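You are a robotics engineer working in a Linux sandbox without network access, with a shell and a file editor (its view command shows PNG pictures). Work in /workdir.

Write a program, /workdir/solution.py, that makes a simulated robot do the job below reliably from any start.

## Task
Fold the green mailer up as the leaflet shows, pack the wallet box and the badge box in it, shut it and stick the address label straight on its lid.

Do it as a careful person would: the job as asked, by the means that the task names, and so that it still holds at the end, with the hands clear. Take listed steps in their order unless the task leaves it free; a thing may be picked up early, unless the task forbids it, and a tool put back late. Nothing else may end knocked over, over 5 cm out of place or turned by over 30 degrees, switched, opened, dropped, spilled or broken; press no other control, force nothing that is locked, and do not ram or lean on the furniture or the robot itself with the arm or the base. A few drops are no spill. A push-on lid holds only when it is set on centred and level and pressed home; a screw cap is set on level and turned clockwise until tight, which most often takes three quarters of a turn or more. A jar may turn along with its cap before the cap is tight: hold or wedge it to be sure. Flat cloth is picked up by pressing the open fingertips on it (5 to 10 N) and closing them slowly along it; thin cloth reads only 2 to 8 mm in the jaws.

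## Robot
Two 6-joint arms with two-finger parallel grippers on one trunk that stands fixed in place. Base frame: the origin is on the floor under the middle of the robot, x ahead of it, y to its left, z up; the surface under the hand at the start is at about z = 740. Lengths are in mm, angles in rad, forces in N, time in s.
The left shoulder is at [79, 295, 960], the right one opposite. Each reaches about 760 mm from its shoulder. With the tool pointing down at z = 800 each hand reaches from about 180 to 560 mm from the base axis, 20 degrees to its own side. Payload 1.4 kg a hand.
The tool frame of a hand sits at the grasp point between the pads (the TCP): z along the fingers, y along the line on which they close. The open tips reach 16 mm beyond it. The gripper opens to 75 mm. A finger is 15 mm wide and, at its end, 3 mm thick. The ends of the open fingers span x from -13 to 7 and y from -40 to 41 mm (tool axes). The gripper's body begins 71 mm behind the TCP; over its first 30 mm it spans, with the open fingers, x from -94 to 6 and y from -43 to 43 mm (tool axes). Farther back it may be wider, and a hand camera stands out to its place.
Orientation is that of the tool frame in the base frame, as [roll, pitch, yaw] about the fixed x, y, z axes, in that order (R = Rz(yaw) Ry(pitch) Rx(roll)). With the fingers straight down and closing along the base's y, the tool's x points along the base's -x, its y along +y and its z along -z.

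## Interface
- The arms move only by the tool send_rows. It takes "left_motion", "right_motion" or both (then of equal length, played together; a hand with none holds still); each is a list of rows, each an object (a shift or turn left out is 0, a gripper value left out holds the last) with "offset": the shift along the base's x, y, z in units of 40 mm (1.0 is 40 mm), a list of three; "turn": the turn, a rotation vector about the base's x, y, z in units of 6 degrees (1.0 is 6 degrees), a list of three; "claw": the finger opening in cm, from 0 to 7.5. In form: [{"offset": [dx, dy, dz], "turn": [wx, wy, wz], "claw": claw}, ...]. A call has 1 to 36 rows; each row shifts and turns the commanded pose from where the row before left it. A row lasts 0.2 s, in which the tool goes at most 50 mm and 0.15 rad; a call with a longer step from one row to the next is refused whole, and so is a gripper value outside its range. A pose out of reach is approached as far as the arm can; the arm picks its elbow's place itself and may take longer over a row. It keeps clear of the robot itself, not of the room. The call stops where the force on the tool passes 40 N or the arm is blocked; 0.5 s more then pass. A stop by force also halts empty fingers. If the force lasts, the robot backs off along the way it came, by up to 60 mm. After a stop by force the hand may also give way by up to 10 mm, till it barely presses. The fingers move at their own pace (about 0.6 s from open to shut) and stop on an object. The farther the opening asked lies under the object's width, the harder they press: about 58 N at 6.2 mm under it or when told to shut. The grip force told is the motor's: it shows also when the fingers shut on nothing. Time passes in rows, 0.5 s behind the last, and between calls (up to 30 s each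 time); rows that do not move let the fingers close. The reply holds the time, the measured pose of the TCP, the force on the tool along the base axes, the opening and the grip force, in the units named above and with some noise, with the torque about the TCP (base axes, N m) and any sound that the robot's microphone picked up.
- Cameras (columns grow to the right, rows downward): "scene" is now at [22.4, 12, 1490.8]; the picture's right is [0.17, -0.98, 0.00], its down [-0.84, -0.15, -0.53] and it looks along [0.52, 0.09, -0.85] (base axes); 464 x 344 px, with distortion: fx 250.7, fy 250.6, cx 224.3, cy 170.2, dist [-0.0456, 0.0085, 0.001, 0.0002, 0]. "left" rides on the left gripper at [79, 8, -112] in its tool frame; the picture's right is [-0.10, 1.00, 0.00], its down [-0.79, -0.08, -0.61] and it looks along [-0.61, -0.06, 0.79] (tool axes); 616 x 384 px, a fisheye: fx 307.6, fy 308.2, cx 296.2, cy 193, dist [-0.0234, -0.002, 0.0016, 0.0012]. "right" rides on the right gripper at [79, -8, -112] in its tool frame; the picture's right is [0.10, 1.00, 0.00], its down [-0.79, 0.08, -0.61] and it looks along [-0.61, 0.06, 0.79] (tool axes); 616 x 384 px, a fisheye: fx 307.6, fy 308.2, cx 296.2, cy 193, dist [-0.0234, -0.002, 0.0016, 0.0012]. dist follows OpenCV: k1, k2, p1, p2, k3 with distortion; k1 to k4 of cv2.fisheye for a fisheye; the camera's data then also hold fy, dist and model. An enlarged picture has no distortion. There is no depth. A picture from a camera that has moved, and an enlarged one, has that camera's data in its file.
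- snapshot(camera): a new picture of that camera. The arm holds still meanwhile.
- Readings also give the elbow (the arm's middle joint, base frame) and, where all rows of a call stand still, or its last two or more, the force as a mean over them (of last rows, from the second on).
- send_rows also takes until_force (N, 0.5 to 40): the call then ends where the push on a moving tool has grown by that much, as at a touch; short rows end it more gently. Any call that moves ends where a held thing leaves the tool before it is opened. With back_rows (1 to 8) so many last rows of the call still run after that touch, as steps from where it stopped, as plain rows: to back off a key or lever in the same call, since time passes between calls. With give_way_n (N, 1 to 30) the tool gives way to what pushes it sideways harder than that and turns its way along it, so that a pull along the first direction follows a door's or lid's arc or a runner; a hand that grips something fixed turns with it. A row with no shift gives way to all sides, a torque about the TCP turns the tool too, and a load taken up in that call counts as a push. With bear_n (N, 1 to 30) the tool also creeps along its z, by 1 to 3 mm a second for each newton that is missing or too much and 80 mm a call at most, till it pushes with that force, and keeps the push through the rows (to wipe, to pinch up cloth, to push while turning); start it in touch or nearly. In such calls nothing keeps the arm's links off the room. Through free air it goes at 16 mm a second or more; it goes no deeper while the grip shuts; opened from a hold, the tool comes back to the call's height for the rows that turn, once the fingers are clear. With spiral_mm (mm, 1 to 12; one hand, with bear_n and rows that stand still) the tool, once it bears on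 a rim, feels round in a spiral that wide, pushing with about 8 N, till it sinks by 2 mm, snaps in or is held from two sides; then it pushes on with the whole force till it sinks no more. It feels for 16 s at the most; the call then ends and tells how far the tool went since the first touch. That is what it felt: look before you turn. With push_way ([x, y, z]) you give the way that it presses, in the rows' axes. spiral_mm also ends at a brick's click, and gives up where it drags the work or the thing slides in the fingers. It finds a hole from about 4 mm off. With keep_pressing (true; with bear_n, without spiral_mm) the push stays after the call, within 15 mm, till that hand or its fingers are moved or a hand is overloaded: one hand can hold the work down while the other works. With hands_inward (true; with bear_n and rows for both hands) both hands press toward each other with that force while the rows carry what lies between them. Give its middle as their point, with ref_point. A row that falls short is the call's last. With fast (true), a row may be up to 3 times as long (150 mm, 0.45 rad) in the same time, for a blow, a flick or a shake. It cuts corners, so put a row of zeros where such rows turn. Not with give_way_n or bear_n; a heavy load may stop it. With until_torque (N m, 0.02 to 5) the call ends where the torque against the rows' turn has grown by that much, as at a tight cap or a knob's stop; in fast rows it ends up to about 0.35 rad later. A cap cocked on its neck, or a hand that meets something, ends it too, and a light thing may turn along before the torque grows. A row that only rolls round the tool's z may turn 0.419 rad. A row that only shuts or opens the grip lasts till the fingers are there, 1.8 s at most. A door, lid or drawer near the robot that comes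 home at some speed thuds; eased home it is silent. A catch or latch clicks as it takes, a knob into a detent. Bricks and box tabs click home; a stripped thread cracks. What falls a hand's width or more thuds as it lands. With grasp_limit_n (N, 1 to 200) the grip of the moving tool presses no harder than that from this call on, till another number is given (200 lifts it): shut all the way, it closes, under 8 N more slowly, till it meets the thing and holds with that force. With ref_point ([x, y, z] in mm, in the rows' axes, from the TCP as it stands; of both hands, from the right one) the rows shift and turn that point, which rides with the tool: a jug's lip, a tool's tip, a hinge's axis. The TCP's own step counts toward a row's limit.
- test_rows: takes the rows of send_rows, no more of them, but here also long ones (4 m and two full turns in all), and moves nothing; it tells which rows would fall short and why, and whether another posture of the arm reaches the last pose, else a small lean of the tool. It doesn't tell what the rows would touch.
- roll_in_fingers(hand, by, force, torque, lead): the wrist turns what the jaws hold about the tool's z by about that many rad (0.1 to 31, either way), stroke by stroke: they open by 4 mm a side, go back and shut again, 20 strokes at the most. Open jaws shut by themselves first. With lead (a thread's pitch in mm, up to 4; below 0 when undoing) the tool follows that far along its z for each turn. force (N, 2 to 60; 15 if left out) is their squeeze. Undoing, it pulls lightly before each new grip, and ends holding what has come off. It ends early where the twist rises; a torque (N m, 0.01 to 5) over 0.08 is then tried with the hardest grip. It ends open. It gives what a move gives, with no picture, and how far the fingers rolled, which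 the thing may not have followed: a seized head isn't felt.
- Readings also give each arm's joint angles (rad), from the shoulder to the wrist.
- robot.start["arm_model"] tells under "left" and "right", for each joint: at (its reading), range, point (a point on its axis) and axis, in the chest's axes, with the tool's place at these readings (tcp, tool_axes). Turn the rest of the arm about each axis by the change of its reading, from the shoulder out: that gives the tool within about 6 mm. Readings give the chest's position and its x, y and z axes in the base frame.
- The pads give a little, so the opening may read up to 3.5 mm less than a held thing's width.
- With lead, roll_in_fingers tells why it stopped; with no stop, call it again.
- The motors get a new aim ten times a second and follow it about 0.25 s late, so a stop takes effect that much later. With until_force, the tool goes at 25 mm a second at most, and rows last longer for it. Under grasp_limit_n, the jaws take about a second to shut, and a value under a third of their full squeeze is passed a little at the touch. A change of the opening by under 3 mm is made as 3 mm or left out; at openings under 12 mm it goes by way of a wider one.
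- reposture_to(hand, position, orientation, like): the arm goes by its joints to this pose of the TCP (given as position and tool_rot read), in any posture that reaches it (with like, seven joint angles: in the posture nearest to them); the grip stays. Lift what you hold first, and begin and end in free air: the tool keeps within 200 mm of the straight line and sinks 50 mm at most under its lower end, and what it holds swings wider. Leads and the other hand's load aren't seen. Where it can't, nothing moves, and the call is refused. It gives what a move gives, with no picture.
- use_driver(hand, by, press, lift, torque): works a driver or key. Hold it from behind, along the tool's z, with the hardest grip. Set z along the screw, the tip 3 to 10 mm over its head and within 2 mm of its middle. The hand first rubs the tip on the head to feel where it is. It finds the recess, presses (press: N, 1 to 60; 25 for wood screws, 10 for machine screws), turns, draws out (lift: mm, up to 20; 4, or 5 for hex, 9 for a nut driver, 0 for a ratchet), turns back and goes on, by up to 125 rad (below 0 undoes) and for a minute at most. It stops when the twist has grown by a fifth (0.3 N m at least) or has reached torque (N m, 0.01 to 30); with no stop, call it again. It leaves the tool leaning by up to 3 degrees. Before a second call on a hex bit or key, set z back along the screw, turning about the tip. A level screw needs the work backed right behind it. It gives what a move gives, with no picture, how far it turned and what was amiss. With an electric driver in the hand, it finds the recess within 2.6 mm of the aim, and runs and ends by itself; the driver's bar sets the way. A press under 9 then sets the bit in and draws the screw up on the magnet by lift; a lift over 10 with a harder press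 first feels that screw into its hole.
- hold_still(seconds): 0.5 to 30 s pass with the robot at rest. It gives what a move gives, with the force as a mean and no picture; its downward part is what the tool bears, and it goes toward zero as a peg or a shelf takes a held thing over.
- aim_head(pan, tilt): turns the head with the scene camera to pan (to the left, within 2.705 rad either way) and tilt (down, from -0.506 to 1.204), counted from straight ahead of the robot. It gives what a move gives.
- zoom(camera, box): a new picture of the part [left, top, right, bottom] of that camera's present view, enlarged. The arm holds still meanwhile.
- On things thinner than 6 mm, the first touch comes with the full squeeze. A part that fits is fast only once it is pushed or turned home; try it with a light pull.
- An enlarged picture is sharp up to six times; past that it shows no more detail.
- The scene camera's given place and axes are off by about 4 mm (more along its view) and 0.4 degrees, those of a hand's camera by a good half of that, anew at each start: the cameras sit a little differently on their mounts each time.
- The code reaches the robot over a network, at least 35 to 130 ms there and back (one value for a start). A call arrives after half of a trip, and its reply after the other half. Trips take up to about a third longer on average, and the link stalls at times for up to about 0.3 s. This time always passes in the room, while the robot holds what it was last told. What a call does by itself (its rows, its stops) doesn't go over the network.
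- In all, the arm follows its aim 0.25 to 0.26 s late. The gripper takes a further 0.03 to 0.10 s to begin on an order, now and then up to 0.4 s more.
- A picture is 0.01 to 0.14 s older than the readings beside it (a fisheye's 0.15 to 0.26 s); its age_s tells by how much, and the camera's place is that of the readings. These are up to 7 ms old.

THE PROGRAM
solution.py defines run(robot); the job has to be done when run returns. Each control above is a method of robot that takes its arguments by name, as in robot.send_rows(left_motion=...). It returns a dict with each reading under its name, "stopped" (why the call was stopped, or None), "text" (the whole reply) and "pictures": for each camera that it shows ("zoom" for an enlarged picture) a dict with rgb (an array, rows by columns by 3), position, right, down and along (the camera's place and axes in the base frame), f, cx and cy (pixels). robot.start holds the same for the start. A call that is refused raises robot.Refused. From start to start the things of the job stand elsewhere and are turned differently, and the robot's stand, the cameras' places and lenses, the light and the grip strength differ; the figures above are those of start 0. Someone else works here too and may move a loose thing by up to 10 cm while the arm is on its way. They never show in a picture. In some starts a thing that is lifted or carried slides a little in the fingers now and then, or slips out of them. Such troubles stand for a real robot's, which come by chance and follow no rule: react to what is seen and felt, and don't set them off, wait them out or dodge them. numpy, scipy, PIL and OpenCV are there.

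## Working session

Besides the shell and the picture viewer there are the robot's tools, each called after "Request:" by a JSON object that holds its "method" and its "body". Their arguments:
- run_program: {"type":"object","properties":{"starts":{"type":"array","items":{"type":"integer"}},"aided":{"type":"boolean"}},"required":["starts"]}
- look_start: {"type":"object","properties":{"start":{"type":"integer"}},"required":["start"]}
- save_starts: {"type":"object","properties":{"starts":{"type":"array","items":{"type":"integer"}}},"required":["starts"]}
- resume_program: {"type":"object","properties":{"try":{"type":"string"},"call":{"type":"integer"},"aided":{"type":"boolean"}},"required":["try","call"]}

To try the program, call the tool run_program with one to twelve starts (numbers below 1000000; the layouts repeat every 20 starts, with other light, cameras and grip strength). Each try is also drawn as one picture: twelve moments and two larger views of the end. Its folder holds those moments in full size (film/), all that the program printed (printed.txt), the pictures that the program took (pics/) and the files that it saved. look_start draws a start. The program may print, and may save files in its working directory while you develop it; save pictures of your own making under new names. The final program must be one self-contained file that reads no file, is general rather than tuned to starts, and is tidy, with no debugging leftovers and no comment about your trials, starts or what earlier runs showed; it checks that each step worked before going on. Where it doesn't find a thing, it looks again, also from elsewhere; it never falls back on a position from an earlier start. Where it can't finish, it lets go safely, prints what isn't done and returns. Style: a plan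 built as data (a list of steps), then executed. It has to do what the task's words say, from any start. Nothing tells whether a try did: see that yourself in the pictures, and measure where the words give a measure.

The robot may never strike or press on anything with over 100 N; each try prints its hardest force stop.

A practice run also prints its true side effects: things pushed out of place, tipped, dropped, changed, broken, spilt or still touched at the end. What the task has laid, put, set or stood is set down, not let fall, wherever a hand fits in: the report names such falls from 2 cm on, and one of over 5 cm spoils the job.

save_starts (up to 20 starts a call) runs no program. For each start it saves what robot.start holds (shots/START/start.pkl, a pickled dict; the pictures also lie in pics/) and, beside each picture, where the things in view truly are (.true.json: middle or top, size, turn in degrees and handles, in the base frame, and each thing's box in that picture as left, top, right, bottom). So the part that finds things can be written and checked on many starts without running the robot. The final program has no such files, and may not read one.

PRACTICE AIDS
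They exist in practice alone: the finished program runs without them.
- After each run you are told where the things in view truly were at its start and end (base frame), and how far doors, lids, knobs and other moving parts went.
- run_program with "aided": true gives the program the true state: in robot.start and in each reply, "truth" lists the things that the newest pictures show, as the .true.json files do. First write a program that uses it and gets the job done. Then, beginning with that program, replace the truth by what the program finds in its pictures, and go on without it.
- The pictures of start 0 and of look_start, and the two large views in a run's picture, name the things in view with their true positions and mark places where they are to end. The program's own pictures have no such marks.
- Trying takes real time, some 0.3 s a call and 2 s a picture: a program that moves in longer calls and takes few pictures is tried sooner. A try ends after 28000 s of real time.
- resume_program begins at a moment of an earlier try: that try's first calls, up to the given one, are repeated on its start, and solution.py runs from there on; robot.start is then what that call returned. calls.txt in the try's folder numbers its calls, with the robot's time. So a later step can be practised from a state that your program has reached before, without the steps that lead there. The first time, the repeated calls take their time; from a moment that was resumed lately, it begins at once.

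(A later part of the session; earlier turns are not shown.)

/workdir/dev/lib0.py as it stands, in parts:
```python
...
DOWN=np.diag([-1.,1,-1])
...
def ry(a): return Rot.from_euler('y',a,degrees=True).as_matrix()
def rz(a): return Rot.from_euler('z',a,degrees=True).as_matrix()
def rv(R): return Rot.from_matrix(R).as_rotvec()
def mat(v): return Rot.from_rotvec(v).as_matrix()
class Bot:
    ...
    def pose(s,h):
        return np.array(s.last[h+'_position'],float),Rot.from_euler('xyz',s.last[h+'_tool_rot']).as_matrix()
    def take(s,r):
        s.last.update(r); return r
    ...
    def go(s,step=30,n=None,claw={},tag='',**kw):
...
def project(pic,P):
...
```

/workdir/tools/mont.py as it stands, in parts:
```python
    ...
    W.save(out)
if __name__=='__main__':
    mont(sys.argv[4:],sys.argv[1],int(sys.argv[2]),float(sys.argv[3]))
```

View /tmp/m.png

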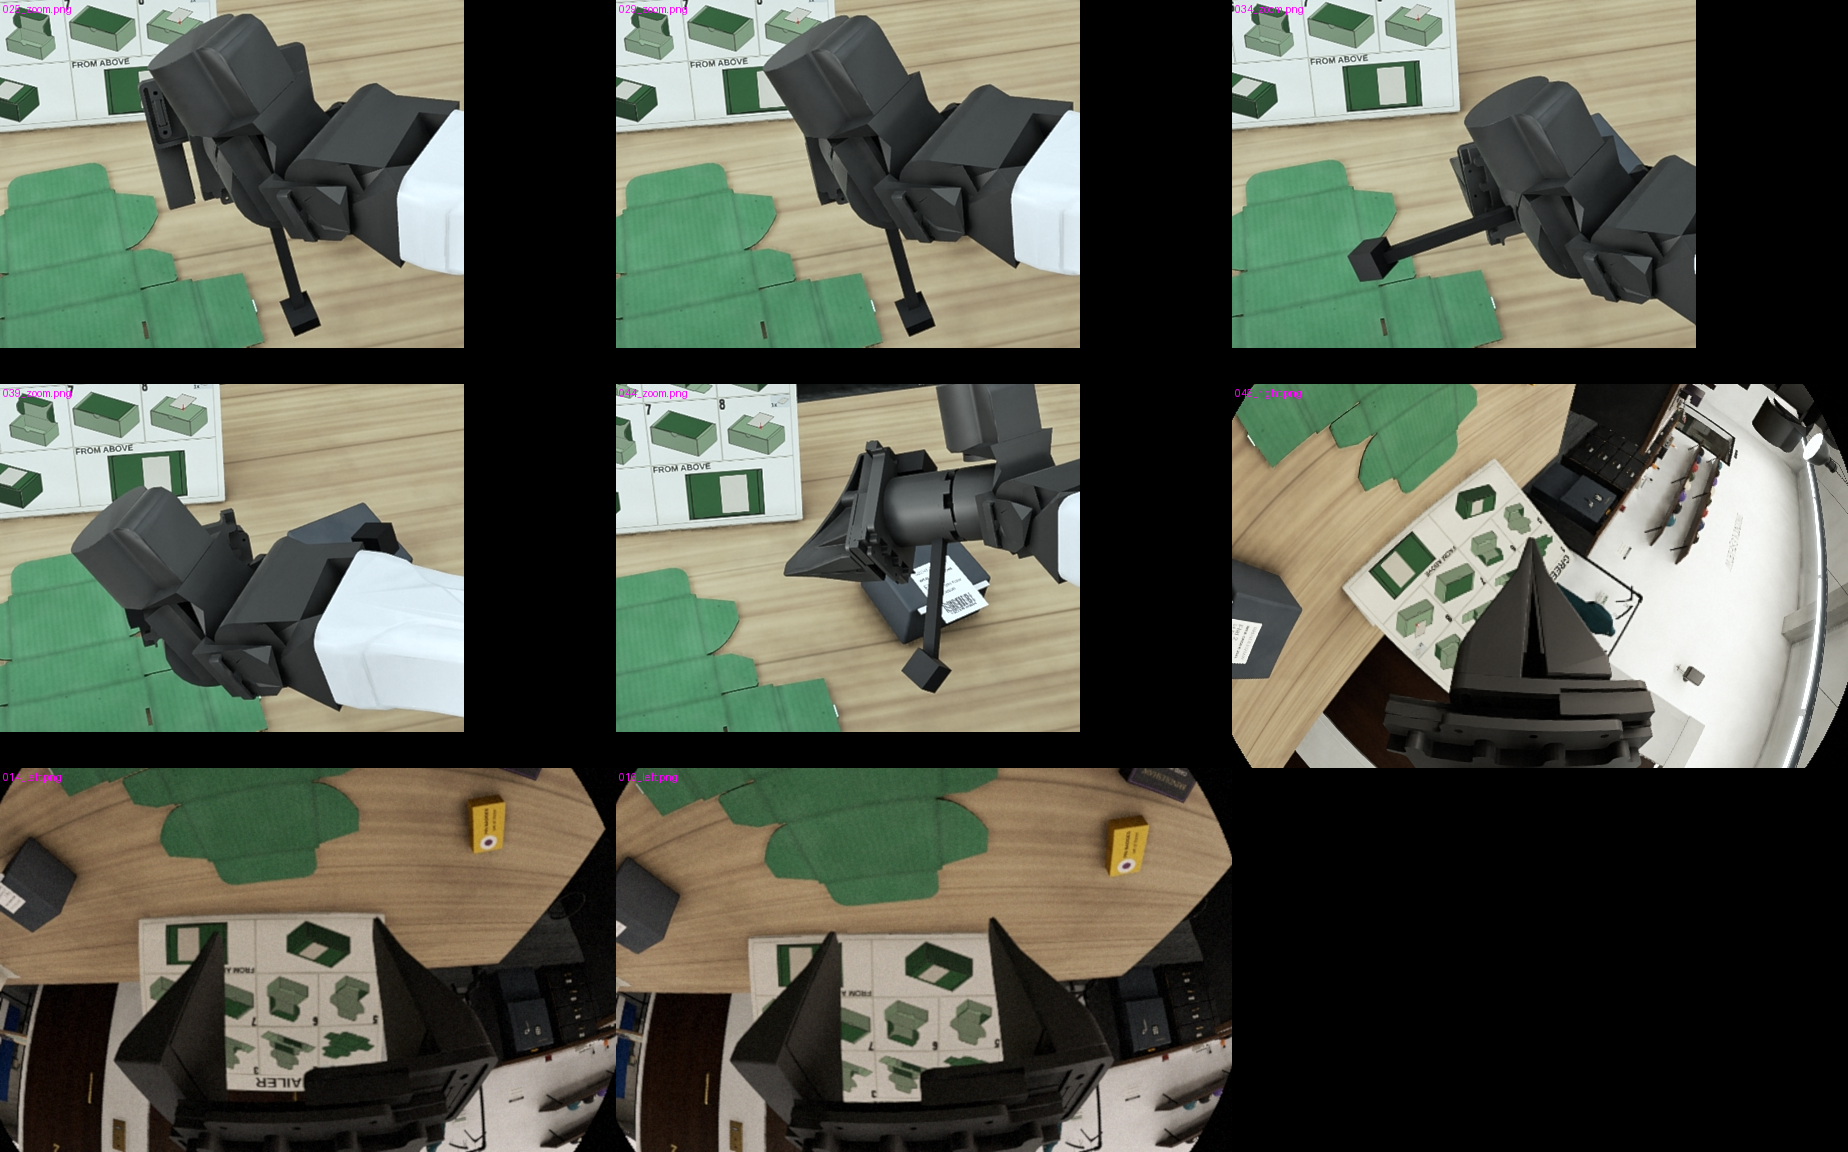

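```bash
cd /workdir; cat > tools/rect.py <<'E'
import sys; sys.path.insert(0,'/workdir/dev')
from lib0 import *
def load(f):
    d=json.load(open(f.replace('.png','.json'))); d['rgb']=cv2.imread(f)[:,:,::-1].copy(); return d
if __name__=='__main__':
    S=3
    xs=np.arange(-220,220,1/S); ys=np.arange(280,-125,-1/S)
    X,Y=np.meshgrid(xs,ys)
    R=rz(-88); P=np.stack([X,Y,0*X+2],-1)@R.T+[406,57,741]
    acc=np.zeros(X.shape+(3,)); w=np.zeros(X.shape)
    for i in range(4,11):
        pic=load(f'/workdir/runs/004_start14/pics/{i:03d}_zoom.png')
        uv=project(pic,P).astype('f4')
        im=cv2.remap(pic['rgb'],uv[...,0],uv[...,1],cv2.INTER_CUBIC)
        m=(uv[...,0]>2)&(uv[...,0]<461)&(uv[...,1]>2)&(uv[...,1]<345)
        acc+=im*m[...,None]; w+=m
    im=(acc/np.maximum(w,1)[...,None]).astype('u1')
    cv2.imwrite('/tmp/rect0.png',im[:,:,::-1])
    im=np.ascontiguousarray(im[:,:,::-1])
    for x in range(-200,220,20):
        cv2.line(im,((x+220)*S,0),((x+220)*S,8),(0,0,255)); cv2.putText(im,str(x),((x+220)*S-12,22),0,0.35,(0,0,255))
    for y in range(-120,280,20):
        cv2.line(im,(0,(280-y)*S),(8,(280-y)*S),(0,0,255)); cv2.putText(im,str(y),(10,(280-y)*S+4),0,0.35,(0,0,255))
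    cv2.imwrite('/tmp/m.png',im)
E
python3 tools/rect.py
```

```text
(no output)
```

View /tmp/m.png

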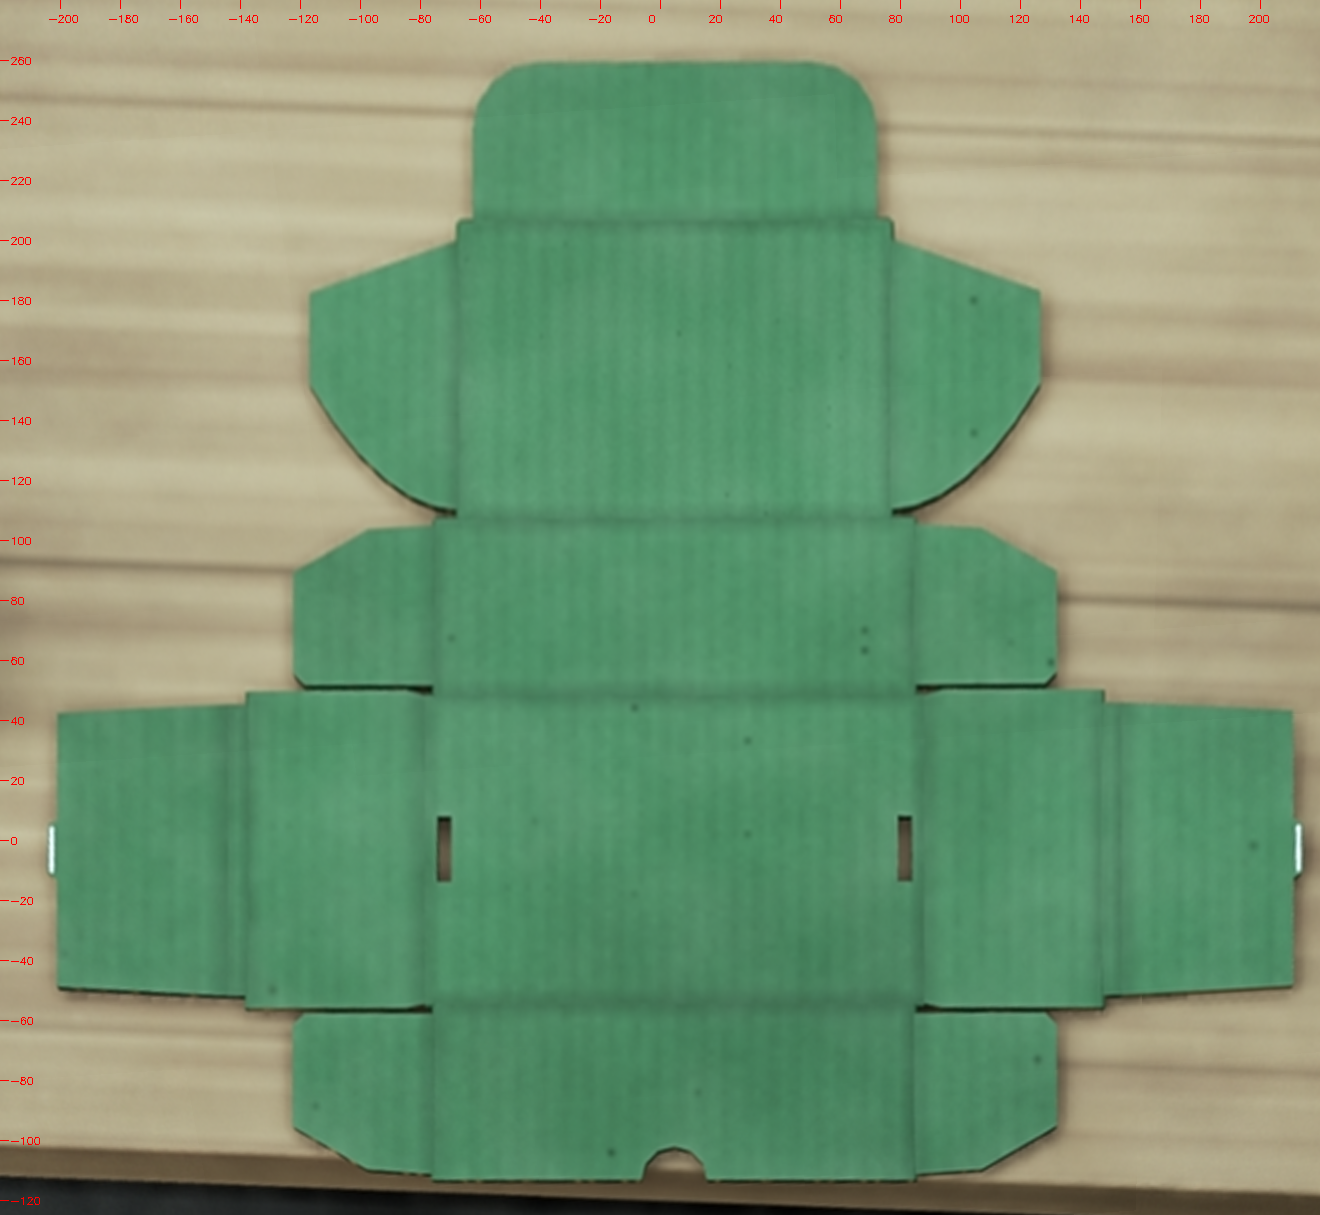

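```bash
cd /workdir; cat > dev/kin0.py <<'E'
JJ=[0,1,3,4,5,6]
def rod(a,t):
    K=np.array([[0,-a[2],a[1]],[a[2],0,-a[0]],[-a[1],a[0],0]])
    return np.eye(3)+np.sin(t)*K+(1-np.cos(t))*K@K
class Kin:
    def __init__(s,start,h):
        m=start['arm_model'][h]; c=np.array(start['chest position'])
        s.q0=np.array(m['at'])[JJ]; s.lim=np.array(m['range'])[JJ]
        s.pt=np.array(m['point'])[JJ]+c; s.ax=np.array(m['axis'])[JJ]; s.ax/=np.linalg.norm(s.ax,axis=1)[:,None]
        s.p=np.array(m['tcp'])+c; s.R=Rot.from_matrix(np.array(m['tool_axes']).T).as_matrix()
    def fk(s,q,full=False):
        R=np.eye(3); t=np.zeros(3); pts=[]; axs=[]
        for i in range(6):
            pts.append(R@s.pt[i]+t); axs.append(R@s.ax[i])
            Q=rod(s.ax[i],q[i]-s.q0[i]); t=t+R@(s.pt[i]-Q@s.pt[i]); R=R@Q
        p=R@s.p+t
        return (p,R@s.R,np.array(pts),np.array(axs)) if full else (p,R@s.R)
    def jac(s,q):
        p,R,pts,axs=s.fk(q,True)
        return p,R,np.vstack([np.cross(axs,p-pts).T,axs.T])
    def ik(s,p,R,q=None):
        q=np.array([0.,.4,1.5,1.,1.57,0] if q is None else q)
        for _ in range(60):
            a,B,J=s.jac(q); e=np.r_[p-a,200*rv(R@B.T)]; J[3:]*=200
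            if np.linalg.norm(e)<.05: break
            d=np.linalg.solve(J.T@J+25*np.eye(6),J.T@e); q=q+d*min(1,.4/np.abs(d).max())
        return q,(np.minimum(q-s.lim[:,0],s.lim[:,1]-q).min() if np.linalg.norm(e)<.5 else -9)
HALF=[(10.5,-110.3),(80.3,-110.3),(80.3,-108.5),(102.5,-107),(127.3,-92.7),(127.3,-58),(124,-54.5),(124,-52.7),(143,-52.7),(143,-48.7),(206,-45.7),(206,45.7),(143,48.7),(143,52.7),(124,52.7),(124,54.5),(127.3,58),(127.3,92.7),(102.5,106.7),(80.3,108.3),(80.3,110.3),(72.5,113),(85,116),(97,124),(110,138),(121.7,155),(121.7,185.3),(72.5,202.7),(72.5,210),(67.5,210),(67.5,242),(66,249.7),(61.6,256.1),(55.2,260.5),(47.5,262)]
OUT=np.array(HALF+[(-x,y) for x,y in HALF[::-1]]+[(-7.4,-102.9),(0,-99.8),(7.4,-102.9)],float)
E
cat > dev/e2.py <<'E'
def run(robot):
    b=Bot(robot); rng=np.random.default_rng(1)
    T={t['name']:t for t in robot.start['truth']}; m=T['green mailer']
    O=np.c_[OUT,np.full(len(OUT),1.5)]@rz(m['yaw']).T+m['centre']
    b.go(left=([300,400,960],DOWN),right=([300,-420,980],DOWN))
    b.take(robot.aim_head(pan=0.1,tilt=1.0))
    data=[]
    for h,sg in (('left',1),('right',-1)):
        K=Kin(robot.start,h); p0,R0=Bot(robot).pose(h); pic0=robot.start['pictures'][h]
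        cp=R0.T@(pic0['position']-p0); cA=np.array([pic0['right'],pic0['down'],pic0['along']])@R0
        b.go(**{h:([330,sg*200,950],DOWN)})
        n=0
        while n<22:
            p=np.array([rng.uniform(270,560),sg*rng.uniform(-100,280),rng.uniform(810,930)])
            tl=rng.uniform(0,55); az=rng.uniform(-90,90)-sg*45
            R=rz(az)@ry(-tl)@rz(-az)@rz(rng.uniform(-100,100)-sg*30)@DOWN
            q,mg=K.ik(p,R)
            if mg<0.15: continue
            A=cA@R.T; pic=dict(pic0,position=p+R@cp,right=A[0],down=A[1],along=A[2])
            if pic['position'][2]<820: continue
            uv=project(pic,O); vis=(uv[:,0]>20)&(uv[:,0]<590)&(uv[:,1]>5)&(uv[:,1]<250)
            if vis.mean()<0.55: continue
            qa=np.array(b.last[h+'_joint angles'])[JJ]
            ok=True; pa,Ra=b.cmd[h]
            for t in np.linspace(0,1,8):
                Rt=mat(t*rv(R@Ra.T))@Ra; pt=pa+t*(p-pa)
                qa,mg=K.ik(pt,Rt,qa); ok&=mg>0.1 and (pt+Rt@cp)[2]>810
            if not ok: continue
            b.go(**{h:(p,R)},claw={h:0},step=40); n+=1
            r=b.take(robot.snapshot(camera=h))
            data.append(dict(h=h,cmd=(p,R),last={k:v for k,v in b.last.items() if k not in('pictures','truth')},pic=r['pictures'][h]))
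        b.go(**{h:([350,sg*150,930],DOWN)})
        b.go(**{h:([300,sg*400,960],DOWN)})
    pickle.dump(dict(data=data,start=dict(robot.start),m=m),open('cal.pkl','wb'))
E
cat dev/lib0.py dev/kin0.py dev/e2.py > solution.py
```

```text
(no output)
```

Request:
{"method": "run_program", "body": {"starts": [14,18], "aided": true}}

```text
start 14: the program ran to its end; ended at 143 s after 96 calls; force stops 0; side effects: none; picture: runs/005_start14/film.png
truly, at the start (base frame, mm): green mailer middle [406.0, 57.0, 741.0], turned -88.0 degrees; wallet box middle [450.0, 349.0, 749.0], turned -94.0 degrees; green mailer inside top [410.0, 58.0, 743.0], turned -88.0 degrees; badge box middle [563.0, 351.0, 748.0], turned -160.0 degrees; address label middle [511.0, -311.0, 815.0], turned -75.0 degrees; green mailer right front ear middle [331.0, -48.0, 741.0], turned to -0.0 degrees (shut 90.0, open 0.0); green mailer front wall middle [326.0, 54.0, 741.0], turned to 0.0 degrees (shut 90.0, open 0.0); green mailer right outer wall middle [410.0, -56.0, 741.0], turned to -0.0 degrees (shut 90.0, open 0.0); green mailer right wall top middle [412.0, -88.0, 741.0], turned to -0.0 degrees (shut 90.0, open 0.0); green mailer right inner wall middle [413.0, -120.0, 741.0], turned to -0.0 degrees (shut 90.0, open 0.0); green mailer right back ear middle [490.0, -42.0, 741.0], turned to 0.0 degrees (shut 90.0, open 0.0); green mailer left front ear middle [323.0, 157.0, 741.0], turned to -0.0 degrees (shut 90.0, open 0.0); green mailer back wall middle [487.0, 60.0, 741.0], turned to -0.0 degrees (shut 90.0, open 0.0); green mailer left outer wall middle [402.0, 170.0, 741.0], turned to -0.0 degrees (shut 90.0, open 0.0); green mailer left wall top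 middle [401.0, 203.0, 741.0], turned to -0.0 degrees (shut 90.0, open 0.0); green mailer right lid wing middle [570.0, -30.0, 741.0], turned to 0.0 degrees (shut 90.0, open 0.0)
truly, at the end (base frame, mm): green mailer middle [406.0, 57.0, 741.0], turned -88.0 degrees; wallet box middle [450.0, 349.0, 749.0], turned -94.0 degrees; green mailer inside top [410.0, 58.0, 743.0], turned -88.0 degrees; badge box middle [563.0, 351.0, 748.0], turned -160.0 degrees; address label middle [511.0, -311.0, 815.0], turned -75.0 degrees; green mailer left inner wall middle [400.0, 235.0, 741.0], turned to -0.0 degrees (shut 90.0, open 0.0); green mailer left wall top middle [401.0, 203.0, 741.0], turned to -0.0 degrees (shut 90.0, open 0.0); label feeder middle [550.0, -301.0, 777.0], turned -75.0 degrees; green mailer left front ear middle [323.0, 157.0, 741.0], turned to -0.0 degrees (shut 90.0, open 0.0); green mailer left outer wall middle [402.0, 170.0, 741.0], turned to -0.0 degrees (shut 90.0, open 0.0); green mailer right inner wall middle [413.0, -120.0, 741.0], turned to -0.0 degrees (shut 90.0, open 0.0); green mailer right wall top middle [412.0, -88.0, 741.0], turned to -0.0 degrees (shut 90.0, open 0.0); green mailer left back ear middle [482.0, 163.0, 741.0], turned to 0.0 degrees (shut 90.0, open 0.0); green mailer right front ear middle [331.0, -48.0, 741.0], turned to -0.0 degrees (shut 90.0, open 0.0); green mailer right outer wall middle [410.0, -56.0, 741.0], turned to -0.0 degrees (shut 90.0, open 0.0); green mailer front wall middle [326.0, 54.0, 741.0], turned to 0.0 degrees (shut 90.0, open 0.0)
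truly, parts that move: green mailer right front ear turns from 90 (shut) to 0 (open) degrees: -0 at the start, -0 to -0 on the way, -0 at the end; green mailer front wall turns from 90 (shut) to 0 (open) degrees: 0 at the start, 0 to 0 on the way, 0 at the end; green mailer right outer wall turns from 90 (shut) to 0 (open) degrees: -0 at the start, -0 to -0 on the way, -0 at the end; green mailer right wall top turns from 90 (shut) to 0 (open) degrees: -0 at the start, -0 to -0 on the way, -0 at the end; green mailer right inner wall turns from 90 (shut) to 0 (open) degrees: -0 at the start, -0 to -0 on the way, -0 at the end; green mailer right back ear turns from 90 (shut) to 0 (open) degrees: 0 at the start, 0 to 0 on the way, 0 at the end; green mailer left front ear turns from 90 (shut) to 0 (open) degrees: -0 at the start, -0 to -0 on the way, -0 at the end; green mailer back wall turns from 90 (shut) to 0 (open) degrees: -0 at the start, -0 to -0 on the way, -0 at the end
 -0.3  0.4] F [0.5, -0.5, 0.2] w 0.0 stop None []
 right p [ 337.1 -197.9  844. ] err [ 5.3 -2.   0.7] rot [-0.5 -0.7  0.4] F [-0.1, -0.6, 1.5] w 0.0 stop None []
 right p [321.  -86.2 857. ] err [ 0.4 -1.8  1.8] rot [ 0.4 -0.9  0.3] F [-1.6, -0.6, -0.1] w 0.0 stop None []
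 right p [318.6 -67.6 865.5] err [2.  0.3 2.8] rot [ 0.6  0.3 -0.4] F [0.9, 0.6, 0.3] w 0.0 stop None []
 right p [331.4 -34.3 875.9] err [ 2.3 -0.   0.7] rot [ 1.2  0.2 -0.2] F [0.6, 0.2, 0.4] w 0.0 stop None []
 right p [324.8 -80.4 852.8] err [-2.4  0.9 -3.5] rot [-0.6  1.1  0.5] F [0.2, 0.4, -1.0] w 0.0 stop None []
 right p [ 408.2 -141.   859. ] err [-0.   2.   2.9] rot [-0.3 -0.3 -0.1] F [-0.6, 0.5, -0.1] w 0.0 stop None []
 right p [460.9  -3.3 901.5] err [3.5 2.6 6.1] rot [ 1.5 -1.  -0.1] F [-3.5, -2.8, -0.7] w 0.0 stop None []
 right p [386.4 -32.5 920.7] err [ 0.1  0.9 -6.2] rot [-1.2  0.8  0.6] F [2.3, 1.3, 1.1] w 0.0 stop None []
 right p [467.9 -67.  852.9] err [ 0.3  0.2 -7.1] rot [-0.7  0.9 -0.4] F [0.9, -0.1, 0.3] w 0.0 stop None []
 right p [350.8 -49.5 876.2] err [ 5.2 -0.8  2.2] rot [-0. -1. -0.] F [0.1, -0.5, 0.1] w 0.0 stop None []
 right p [ 409.8 -203.   888.4] err [2.7 1.  1.2] rot [-0.4 -1.5  0.7] F [0.3, 0.0, 0.2] w 0.0 stop None []
 right p [298.3 -50.7 825. ] err [-1.9 -1.1 -1.5] rot [-0.3  0.8  0.6] F [1.5, 0.2, 0.1] w 0.0 stop None []
 right p [ 316.2 -232.   826. ] err [-2.1 15.9 -2.9] rot [ 2.8  3.7 -2.3] F [0.9, 1.0, 0.2] w 0.0 stop None ["right hand out of reach, approached as far as the arm can: row 9 (row 9: the arm would meet the robot's body; short by 15.0 mm and 0.087 rad)"]
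 right p [ 432.  -233.6  813.8] err [ 1.4 18.3  3.6] rot [-0.2  1.7 -3.4] F [-3.2, -0.5, -0.2] w 0.0 stop None []
 right p [ 474.7 -163.5  892.2] err [ -1.   11.3 -14.4] rot [-2.4  2.6 -4.4] F [1.1, -0.9, -1.6] w 0.0 stop None []
 right p [274.  45. 847.] err [-1.8  7.7 -0.3] rot [-0.8  1.3 -4. ] F [0.4, -1.2, -0.8] w 0.0 stop None []
 right p [328.5 -96.6 894.5] err [-1.7 16.8 -8.8] rot [ 0.1  4.9 -1.5] F [-0.8, 0.3, 0.2] w 0.0 stop None []
 right p [296.8  -2.8 841.1] err [ 2.4 16.   0.5] rot [ 4.2  1.8 -1.2] F [0.2, -0.6, -0.1] w 0.0 stop None []
 right p [376.7  -8.1 896.3] err [-0.7 16.1  0.3] rot [-0.3  2.5 -3.3] F [-2.5, -1.6, -0.5] w 0.0 stop None []
 right p [ 352.7 -130.7  926. ] err [ 2.7 19.3 -4. ] rot [ 1.2  2.1 -3.1] F [1.4, 0.2, 0.2] w 0.0 stop None []
 right p [ 299.2 -382.   951.4] err [-0.8 18.  -8.6] rot [ 1.1  2.8 -4. ] F [0.7, 0.5, -0.1] w 0.0 stop None []

start 18: the program ran to its end; ended at 138 s after 96 calls; force stops 0; side effects: none; picture: runs/005_start18/film.png
truly, at the start (base frame, mm): green mailer middle [297.0, 59.0, 741.0], turned -92.0 degrees; wallet box middle [376.0, 331.0, 749.0], turned 87.0 degrees; green mailer inside top [301.0, 59.0, 743.0], turned -92.0 degrees; badge box middle [503.0, 321.0, 748.0], turned 59.0 degrees; address label middle [407.0, -346.0, 815.0], turned -126.0 degrees; green mailer right outer wall middle [293.0, -54.0, 741.0], turned to -0.0 degrees (shut 90.0, open 0.0); green mailer right wall top middle [292.0, -86.0, 741.0], turned to -0.0 degrees (shut 90.0, open 0.0); green mailer right front ear middle [214.0, -41.0, 741.0], turned to -0.0 degrees (shut 90.0, open 0.0); green mailer right inner wall middle [291.0, -118.0, 741.0], turned to -0.0 degrees (shut 90.0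, open 0.0); green mailer right back ear middle [373.0, -46.0, 741.0], turned to 0.0 degrees (shut 90.0, open 0.0); green mailer left inner wall middle [302.0, 237.0, 741.0], turned to -0.0 degrees (shut 90.0, open 0.0); green mailer left wall top middle [301.0, 205.0, 741.0], turned to -0.0 degrees (shut 90.0, open 0.0); green mailer front wall middle [216.0, 62.0, 741.0], turned to 0.0 degrees (shut 90.0, open 0.0); green mailer left outer wall middle [300.0, 172.0, 741.0], turned to -0.0 degrees (shut 90.0, open 0.0); green mailer left back ear middle [379.0, 159.0, 741.0], turned to 0.0 degrees (shut 90.0, open 0.0); green mailer back wall middle [378.0, 57.0, 741.0], turned to -0.0 degrees (shut 90.0, open 0.0)
truly, at the end (base frame, mm): green mailer middle [297.0, 59.0, 741.0], turned -92.0 degrees; wallet box middle [376.0, 331.0, 749.0], turned 87.0 degrees; green mailer inside top [301.0, 59.0, 743.0], turned -92.0 degrees; badge box middle [503.0, 321.0, 748.0], turned 59.0 degrees; address label middle [407.0, -346.0, 815.0], turned -126.0 degrees; label feeder middle [440.0, -370.0, 777.0], turned -126.0 degrees; green mailer left inner wall middle [302.0, 237.0, 741.0], turned to -0.0 degrees (shut 90.0, open 0.0); green mailer left wall top middle [301.0, 205.0, 741.0], turned to -0.0 degrees (shut 90.0, open 0.0); green mailer left outer wall middle [300.0, 172.0, 741.0], turned to -0.0 degrees (shut 90.0, open 0.0); green mailer left front ear middle [220.0, 164.0, 741.0], turned to -0.0 degrees (shut 90.0, open 0.0); green mailer left back ear middle [379.0, 159.0, 741.0], turned to 0.0 degrees (shut 90.0, open 0.0); green mailer right inner wall middle [291.0, -118.0, 741.0], turned to -0.0 degrees (shut 90.0, open 0.0); green mailer right wall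 top middle [292.0, -86.0, 741.0], turned to -0.0 degrees (shut 90.0, open 0.0); green mailer left lid wing middle [460.0, 148.0, 741.0], turned to 0.0 degrees (shut 90.0, open 0.0); green mailer right outer wall middle [293.0, -54.0, 741.0], turned to -0.0 degrees (shut 90.0, open 0.0); green mailer right back ear middle [373.0, -46.0, 741.0], turned to 0.0 degrees (shut 90.0, open 0.0)
truly, parts that move: green mailer right outer wall turns from 90 (shut) to 0 (open) degrees: -0 at the start, -0 to -0 on the way, -0 at the end; green mailer right wall top turns from 90 (shut) to 0 (open) degrees: -0 at the start, -0 to -0 on the way, -0 at the end; green mailer right front ear turns from 90 (shut) to 0 (open) degrees: -0 at the start, -0 to -0 on the way, -0 at the end; green mailer right inner wall turns from 90 (shut) to 0 (open) degrees: -0 at the start, -0 to -0 on the way, -0 at the end; green mailer right back ear turns from 90 (shut) to 0 (open) degrees: 0 at the start, 0 to 0 on the way, 0 at the end; green mailer left inner wall turns from 90 (shut) to 0 (open) degrees: -0 at the start, -0 to -0 on the way, -0 at the end; green mailer left wall top turns from 90 (shut) to 0 (open) degrees: -0 at the start, -0 to -0 on the way, -0 at the end; green mailer front wall turns from 90 (shut) to 0 (open) degrees: 0 at the start, 0 to 0 on the way, 0 at the end
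0.3] F [-2.0, 0.3, -0.5] w 0.0 stop None []
 right p [300.3 -51.7 825.6] err [ 0.1 -2.1 -0.9] rot [0.2 0.7 0.7] F [1.0, 0.1, 0.3] w 0.0 stop None []
 right p [ 316.9 -237.5  829.4] err [-1.4 10.4  0.5] rot [ 2.2  2.9 -2.1] F [1.1, 0.8, 0.0] w 0.0 stop None ["right hand out of reach, approached as far as the arm can: row 9 (row 9: the arm would meet the robot's body; short by 11.0 mm and 0.052 rad)"]
 right p [ 354.  -255.   845.6] err [ 0.5 10.9  3.9] rot [-2.2  1.4 -2. ] F [-2.8, 0.1, -0.6] w 0.0 stop None []
 right p [ 475.4 -165.7  906.8] err [-0.3  9.1  0.2] rot [-1.2  1.6 -2.5] F [-3.1, -1.0, -0.2] w 0.0 stop None []
 right p [275.9  44.6 847.8] err [0.1 7.3 0.5] rot [-0.6  1.1 -2.8] F [-0.5, -2.1, 0.1] w 0.0 stop None []
 right p [ 328.5 -101.7  900.9] err [-1.7 11.7 -2.4] rot [ 0.1  3.4 -1. ] F [2.1, 0.2, -0.4] w 0.0 stop None []
 right p [295.4  -5.8 843.6] err [ 1. 13.  3.] rot [ 3.2  1.1 -0.9] F [0.5, 0.0, 1.0] w 0.0 stop None []
 right p [374.9 -13.2 898.2] err [-2.5 11.   2.2] rot [-0.2  1.9 -2.8] F [-1.5, -1.8, -0.3] w 0.0 stop None []
 right p [311.4 -52.3 872.2] err [ 1.4  8.9 -2. ] rot [ 0.   3.2 -1.9] F [1.5, 1.1, -0.2] w 0.0 stop None []
 right p [498.3 -76.4 840.9] err [-0.3 14.3  3.8] rot [-0.6 -0.  -3.1] F [0.7, -0.2, 0.2] w 0.0 stop None []
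 right p [ 393.1 -220.7  852.3] err [-2.9 10.2 -3.7] rot [ 0.   3.4 -1.5] F [1.3, -0.1, -0.4] w 0.0 stop None []
 right p [ 521.4 -237.   890.5] err [ 0.2 10.6  4.7] rot [-2.1  2.3 -1.6] F [-2.9, 0.8, -0.2] w 0.0 stop None []
 right p [372.2  78.3 892.7] err [1.4 9.8 4.7] rot [-0.5  0.6 -2.7] F [-2.0, -1.7, -0.9] w 0.0 stop None []
 right p [301.4 -86.8 910.1] err [ 1.7 12.3 -2.6] rot [ 1.6  0.5 -1.8] F [1.2, 0.0, -0.2] w 0.0 stop None []
 right p [490.4  49.2 841.4] err [0.  9.4 7.5] rot [-1.1  0.1 -3.3] F [-0.8, -0.7, 0.6] w 0.0 stop None []
 right p [ 334.9 -119.1  876. ] err [1.4 8.7 2.4] rot [-2.   1.8 -3.1] F [1.2, 1.7, -0.6] w 0.0 stop None []
 right p [328.2 -82.4 824.4] err [-4.9  6.5  2.6] rot [-2.2  0.7 -3.4] F [-2.5, -0.9, 0.1] w 0.0 stop None []
 right p [405.3  -4.5 884.6] err [-2.7  8.2  5.1] rot [ 1.   1.  -2.7] F [-1.8, -1.7, -0.9] w 0.0 stop None []
 right p [ 450.7 -200.5  924.4] err [-2.5 11.   2.5] rot [-2.   0.7 -2.9] F [-2.6, 0.0, 0.3] w 0.0 stop None []
 right p [ 349.4 -141.4  928.8] err [-0.6  8.6 -1.2] rot [ 0.6  2.8 -2.9] F [0.4, -0.1, -0.4] w 0.0 stop None []
 right p [ 295.9 -389.   957.2] err [-4.1 11.  -2.8] rot [ 1.2  2.3 -3.2] F [-1.0, 0.4, 0.0] w 0.0 stop None []
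```

```bash
cd /workdir; ls runs/ runs/005*
```

```text
runs/:
002_start1
003_start14
004_start14
005_start14
005_start18

runs/005_start14:
cal.pkl
calls.txt
film
film.png
pics
printed.txt
solution.py

runs/005_start18:
cal.pkl
calls.txt
film
film.png
pics
printed.txt
solution.py
```

```bash
cd /workdir; cat > tools/calfit.py <<'E'
import sys; sys.path.insert(0,'/workdir/dev')
exec(open('/workdir/dev/lib0.py').read()); exec(open('/workdir/dev/kin0.py').read())
def samples(poly,step=4):
    P=[];N=[]
    for a,b in zip(poly,np.roll(poly,-1,0)):
        L=np.linalg.norm(b-a)
        if L<6: continue
        n=int(L/step)
        for t in (np.arange(n)+.5)/n:
            if min(t,1-t)*L<1.9: continue
            P.append(a+t*(b-a)); N.append([(b-a)[1]/L,-(b-a)[0]/L])
    return np.array(P),np.array(N)
SP,SN=samples(OUT)
def bil(im,uv): return cv2.remap(im,uv[...,0].astype('f4'),uv[...,1].astype('f4'),cv2.INTER_LINEAR,borderMode=cv2.BORDER_CONSTANT,borderValue=np.nan)
def moved(pic,x):
    A=np.array([pic['right'],pic['down'],pic['along']]); A=Rot.from_matrix(A).as_matrix()@mat(x[3:]/200).T
    return dict(pic,position=np.array(pic['position'])+x[:3],right=A[0],down=A[1],along=A[2])
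def fit(pic,c,yaw):
    im=cv2.GaussianBlur(pic['rgb'].astype('f4'),(0,0),.7)
    g=(im[...,1]-im[...,0])/(im.sum(2)+30); wood=(im[...,0]-im[...,2])/(im.sum(2)+30)
    lin=im[...,1]-im[...,0]
    R=rz(yaw); P=np.c_[SP,np.full(len(SP),1.5)]@R.T+c; N=np.c_[SN,0*SN[:,0]]@R.T
    G=cv2.GaussianBlur((g>.04).astype('f4'),(0,0),2); Wd=cv2.GaussianBlur(((g<0)&(im.sum(2)>170)).astype('f4'),(0,0),2)
    best=(-1,None); A=np.array([pic['right'],pic['down'],pic['along']])
    for a in np.arange(-7,7.1,1):
      for b in np.arange(-7,7.1,1):
        for r in (-4,-2,0,2,4):
            x=np.r_[0,0,0,200*np.radians([a,b,r])@A]; q=moved(pic,x)
            s=np.nansum(bil(G,project(q,P[::3]-5*N[::3])[None])*bil(Wd,project(q,P[::3]+5*N[::3])[None]))
            if s>best[0]: best=(s,x)
    x=best[1]
    for rng in (14,10,8,6,4,3,3,3):
        q=moved(pic,x); uv=project(q,P); t=project(q,P+np.cross([0,0,1],N))-uv; n=np.stack([t[:,1],-t[:,0]],1); n/=np.linalg.norm(n,axis=1)[:,None]
        n*=np.sign(((project(q,P+N)-uv)*n).sum(1))[:,None]
        s=np.arange(-rng-3,rng+3.01,.25); L=uv[:,None]+s[None,:,None]*n[:,None]
        pr=bil(lin,L); gg=bil(G,L); ww=bil(Wd,L)
        d=np.nan_to_num(pr[:,8:-16]-pr[:,16:-8],nan=-1)*np.nan_to_num((gg[:,:-24]>.6)&(ww[:,24:]>.6))
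        k=d.argmax(1); ok=(d.max(1)>6)&(k>0)&(k<d.shape[1]-1); e=s[12:-12][k]
        J=np.stack([((project(moved(pic,x+.01*np.eye(6)[i]),P)-uv)*n).sum(1)/.01 for i in range(6)],1)
        dx=np.zeros(6)
        for _ in range(8):
            r=e-J@dx; w=ok/(1+(r/(rng/5))**2)
            H=J.T@(J*w[:,None])+np.eye(6)*.01
            dx=np.linalg.solve(H,J.T@(w*e)-.01*x)
        x=x+dx
    r=(e-J@dx); inl=ok&(abs(r)<1.5)
    return x,inl.sum(),r[inl].std(),np.sqrt(np.diag(np.linalg.inv(H))),moved(pic,x),(uv+e[:,None]*n)[inl],P[inl]
if __name__=='__main__':
    run=sys.argv[1]; D=pickle.load(open(run+'/cal.pkl','rb')); m=D['m']
    out=[]
    for i,d in enumerate(D['data']):
        x,n,sd,sg,q,uv,P=fit(d['pic'],np.array(m['centre'])+[0,0,.4],m['yaw'])
        h=d['h']; p=np.array(d['last'][h+'_position']); cp=p-d['pic']['position']
        dt=x[:3]+mat(x[3:]/200)@cp-cp
        print(i,h,n,f'{sd:.2f}','cam',x[:3],'rot',np.degrees(x[3:]/200),'tcp',dt,'sg',sg[:3],'q',np.degrees(np.array(d['last'][h+'_joint angles'])[JJ]).round(0))
        d['fit']=dict(x=x,n=n,sg=sg,uv=uv,P=P,dt=dt)
    pickle.dump(D,open(run+'/cal2.pkl','wb'))
E
python3 tools/calfit.py runs/005_start14; python3 tools/calfit.py runs/005_start18 > /tmp/o18.txt
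```

```text
0 left 249 0.30 cam [-2.5 -0.5 -0.9] rot [ 0.4 -2.4  0.3] tcp [-1.4 -0.1  0.8] sg [0.4 0.4 0.4] q [-11.  33. 107.  40.  39. -56.]
1 left 216 0.32 cam [-3.3  1.2 -6.4] rot [-1.1 -2.8  0.1] tcp [ 0.9 -0.2 -2.8] sg [0.3 0.2 0.5] q [ 10.  29. 102.  54.  65. -40.]
2 left 221 0.33 cam [-6.7 -1.   2.4] rot [-1.6 -1.3 -0.3] tcp [-3.8 -4.6  2.6] sg [0.5 1.  0.6] q [ 41.  14. 110.  40.  87. 107.]
3 left 246 0.36 cam [-5.2 -3.7  0.7] rot [-1.9 -1.3  0.2] tcp [-2.9 -7.1  1. ] sg [0.3 0.9 0.5] q [ 35.  11. 120.  46.  90.  75.]
4 left 210 0.31 cam [-6.6 -1.2 -0.1] rot [-1.3 -1.4 -0.2] tcp [-4.7 -3.5  3. ] sg [0.5 1.5 0.7] q [33. 30. 87. 36. 85. 55.]
5 left 215 0.32 cam [-5.  -1.1 -5.6] rot [ 0.2 -3.   0. ] tcp [ 1.  -0.8 -2.5] sg [0.5 0.7 1.1] q [ -6.  23. 114.  58.  50.  18.]
6 left 265 0.33 cam [-3.3  0.3 -6.5] rot [-0.6 -2.9  0.3] tcp [-0.5  0.  -3.1] sg [0.3 0.4 0.6] q [  8.  27. 101.  64.  39. -31.]
7 left 222 0.28 cam [-5.3 -2.8 -1.7] rot [-1.9 -1.2 -0.1] tcp [-4.5 -4.4  3.2] sg [0.5 0.9 0.5] q [ 44.  -8. 149.   4. 106.  -6.]
8 left 230 0.35 cam [-6.3 -1.5 -0.5] rot [-1.3 -2.2 -0.1] tcp [-2.9 -3.7  2.7] sg [0.7 0.5 0.4] q [ 23.  36.  74.  52.  86. -67.]
9 left 229 0.34 cam [-3.2 -1.4 -2.9] rot [-0.8 -2.3 -0.2] tcp [-0.5 -2.8  0.7] sg [0.5 0.4 0.7] q [ 11.  22.  98.  47.  77. -44.]
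10 left 144 0.32 cam [-4.3  0.6  0.4] rot [-1.  -2.3  0.6] tcp [-0.5 -0.8  1.3] sg [1.4 0.9 0.6] q [ 23.  42.  83.  46.  65. -78.]
11 left 196 0.27 cam [-3.6 -1.3  2.8] rot [-1.2 -1.9 -0.5] tcp [-2.7 -2.8  6.3] sg [0.3 0.2 0.4] q [ 16.   6. 144.  -8.  73. -79.]
12 left 202 0.32 cam [-6.2  0.6 -0.2] rot [-0.8 -2.2 -0.5] tcp [-1.7 -1.7  1.9] sg [0.8 0.7 0.5] q [ 8. 28. 97. 44. 77. 67.]
13 left 234 0.32 cam [-3.8 -1.1 -1.9] rot [-1.1 -2.3  0.2] tcp [-0.1 -2.5  2.7] sg [0.5 0.5 1. ] q [ 10.  -9. 131.  39.  87. -43.]
14 left 231 0.36 cam [-3.8  2.1 -2.1] rot [-0.4 -2.6 -0.1] tcp [-0.8  1.4  2. ] sg [0.3 0.2 0.4] q [ 12.  20. 122.  25.  70. -21.]
15 left 258 0.34 cam [-5.8 -2.9 -2.8] rot [-1.9 -1.  -0.3] tcp [-4.6 -6.1 -0.2] sg [0.3 0.7 0.4] q [ 56.  28.  93.  49. 108.  45.]
16 left 204 0.34 cam [-7.6 -1.5 -2.6] rot [-1.6 -2.3  0.5] tcp [-2.6 -4.1  1.3] sg [0.6 0.4 0.4] q [ 22.  39.  76.  51.  98. -58.]
17 left 261 0.36 cam [-0.6  2.1 -0.7] rot [ 0.4 -2.2 -0.6] tcp [0.1 1.1 3.6] sg [0.7 0.5 0.7] q [-11. -20. 152.  19.  59. -11.]
18 left 167 0.30 cam [-3.2 -0.3 -0.4] rot [-1.7 -2.9  0.7] tcp [ 1.8 -3.2 -0.5] sg [0.5 0.4 0.4] q [ 20.  32.  97.  58.  70. -94.]
19 left 199 0.37 cam [-5.7  0.5  0.3] rot [-1.7 -2.1 -0.1] tcp [-2.  -2.6  1.7] sg [0.5 0.4 0.3] q [ 23.  53.  63.  59.  87. -89.]
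20 left 246 0.40 cam [-2.6  0.2 -2.2] rot [-0.7 -1.9 -0.4] tcp [-0.7 -1.3  1.8] sg [0.3 0.7 0.5] q [ 25.  10. 121.  27.  75.  13.]
21 left 184 0.31 cam [-5.1 -0.5  1. ] rot [-1.4 -1.1 -0.4] tcp [-5.3 -1.6  4.5] sg [0.4 1.3 0.4] q [ 43.  26. 115.  -9. 108.  21.]
22 right 205 0.29 cam [  3.2 -12.6  -2.4] rot [-1.5  2.5  4. ] tcp [  2.5 -11.4  -3.4] sg [0.5 1.1 0.5] q [ 46.  51.  50.  76.  92. 100.]
23 right 245 0.26 cam [16.4 -2.4  0.3] rot [-2.3  3.   3.9] tcp [ 5.1 -6.4 -3.2] sg [0.7 0.5 0.9] q [ 42.  13. 109.  47.  99. -54.]
24 right 226 0.28 cam [ 13.6 -16.    1.4] rot [-3.5  1.3  3.8] tcp [  6.4 -14.   -5.9] sg [0.5 0.7 0.5] q [ 49.  18. 111.  23.  94.   9.]
25 right 234 0.25 cam [ 2.4 -6.5 -5.2] rot [-1.9  0.1  3.2] tcp [-0.3 -0.7 -7.1] sg [0.9 0.5 0.9] q [ -1.   1. 154. -14.  55.  20.]
26 right 200 0.23 cam [-0.6 -8.  -7. ] rot [-2.6  0.9  3.7] tcp [-0.9 -6.6 -7.6] sg [0.3 0.6 1. ] q [ 27.   0. 148.  -2.  80.  92.]
27 right 217 0.30 cam [ 15.9 -11.7   2.7] rot [-4.   1.8  3.7] tcp [  7.6 -11.5  -6.3] sg [0.4 0.5 0.6] q [ 51.   6. 131.  11. 105. -18.]
28 right 235 0.24 cam [20.1  0.2 -0.7] rot [-3.5  3.2  3.2] tcp [10.5 -8.3 -2.8] sg [0.5 0.7 0.6] q [ 60.  27. 101.  47. 113. -64.]
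29 right 212 0.26 cam [ -3.  -12.7  -8.3] rot [-4.2  2.9  4.5] tcp [ -2.1  -8.7 -10. ] sg [0.4 0.6 0.7] q [ 43.   4. 136.  15. 112.  87.]
30 right 189 0.24 cam [  1.2 -10.8  -7. ] rot [-3.8  1.3  2.8] tcp [ -0.4  -5.  -11.8] sg [1.4 0.6 1.1] q [ 18.   7. 147. -28.  82.  32.]
31 right 196 0.28 cam [ 11.6 -15.4  -0.9] rot [-2.   3.   3.7] tcp [  2.6 -13.7  -7.2] sg [0.6 0.9 0.9] q [38. 57. 37. 73. 94. -1.]
32 right 208 0.29 cam [-1.1 -7.6 -2.1] rot [-1.3  2.6  4.6] tcp [-2.3 -6.1 -3.2] sg [0.8 1.2 0.7] q [32. 27. 86. 61. 85. 94.]
33 right 204 0.30 cam [  8.5 -15.3   0.8] rot [-3.7  3.   3.2] tcp [  2.5 -12.2  -8.9] sg [0.6 0.4 0.8] q [ 35.  29. 103.  13. 106.  -2.]
34 right 230 0.32 cam [ 10.5 -15.9   3.8] rot [-2.   2.5  4.1] tcp [  4.  -12.9  -1.1] sg [0.5 0.6 0.6] q [40. 29. 91. 52. 96. 26.]
35 right 257 0.25 cam [ 2.6 -8.6  1.1] rot [1.5 0.1 3.8] tcp [ 0.5 -2.1  1.8] sg [0.6 0.4 0.9] q [ 0. 40. 81. 70. 62. 27.]
36 right 241 0.31 cam [  2.3 -10.5  -4.7] rot [-2.4  1.   4. ] tcp [ 0.5 -8.4 -6.3] sg [0.3 0.5 0.7] q [ 33.  11. 141.   1.  77.  80.]
37 right 273 0.30 cam [  2.3 -10.2  -2.7] rot [-2.5  2.3  3.9] tcp [-0.8 -3.2 -9. ] sg [0.9 0.5 0.7] q [ 12. -11. 160.  -8.  89.  14.]
38 right 329 0.30 cam [ 5.8 -9.6  1.6] rot [0.7 1.4 3.8] tcp [ 0.7 -3.   0.2] sg [0.4 0.3 0.5] q [ 6. 40. 89. 50. 81.  1.]
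39 right 219 0.36 cam [13.7 -5.6 -3.1] rot [-0.4  2.3  3.7] tcp [ 3.5 -6.2 -3.9] sg [0.6 0.4 0.7] q [ 20.  35.  77.  60.  81. -65.]
40 right 154 0.30 cam [22.3 -4.5  2.6] rot [-4.9  1.8  3.7] tcp [ 13.5 -12.   -5.5] sg [0.7 1.1 1.8] q [ 71.  29. 104.  30. 112. -35.]
41 right 204 0.26 cam [ 3.3 -6.   0.1] rot [ 1.7 -0.9  2. ] tcp [ 3.1 -1.8  2. ] sg [1.1 0.7 1.1] q [ 11.  34. 105.  58.  39.  49.]
42 right 213 0.37 cam [  1.9 -11.  -12.2] rot [-4.7  1.4  3.6] tcp [  2.2  -9.5 -12.4] sg [0.3 0.8 0.6] q [ 54.   8. 144. -10. 109. 103.]
43 right 203 0.28 cam [ 11.4 -12.    1.1] rot [-1.2  1.4  3.6] tcp [  3.8 -10.1  -2.2] sg [0.5 0.8 0.7] q [37. 36. 76. 56. 78.  5.]
```

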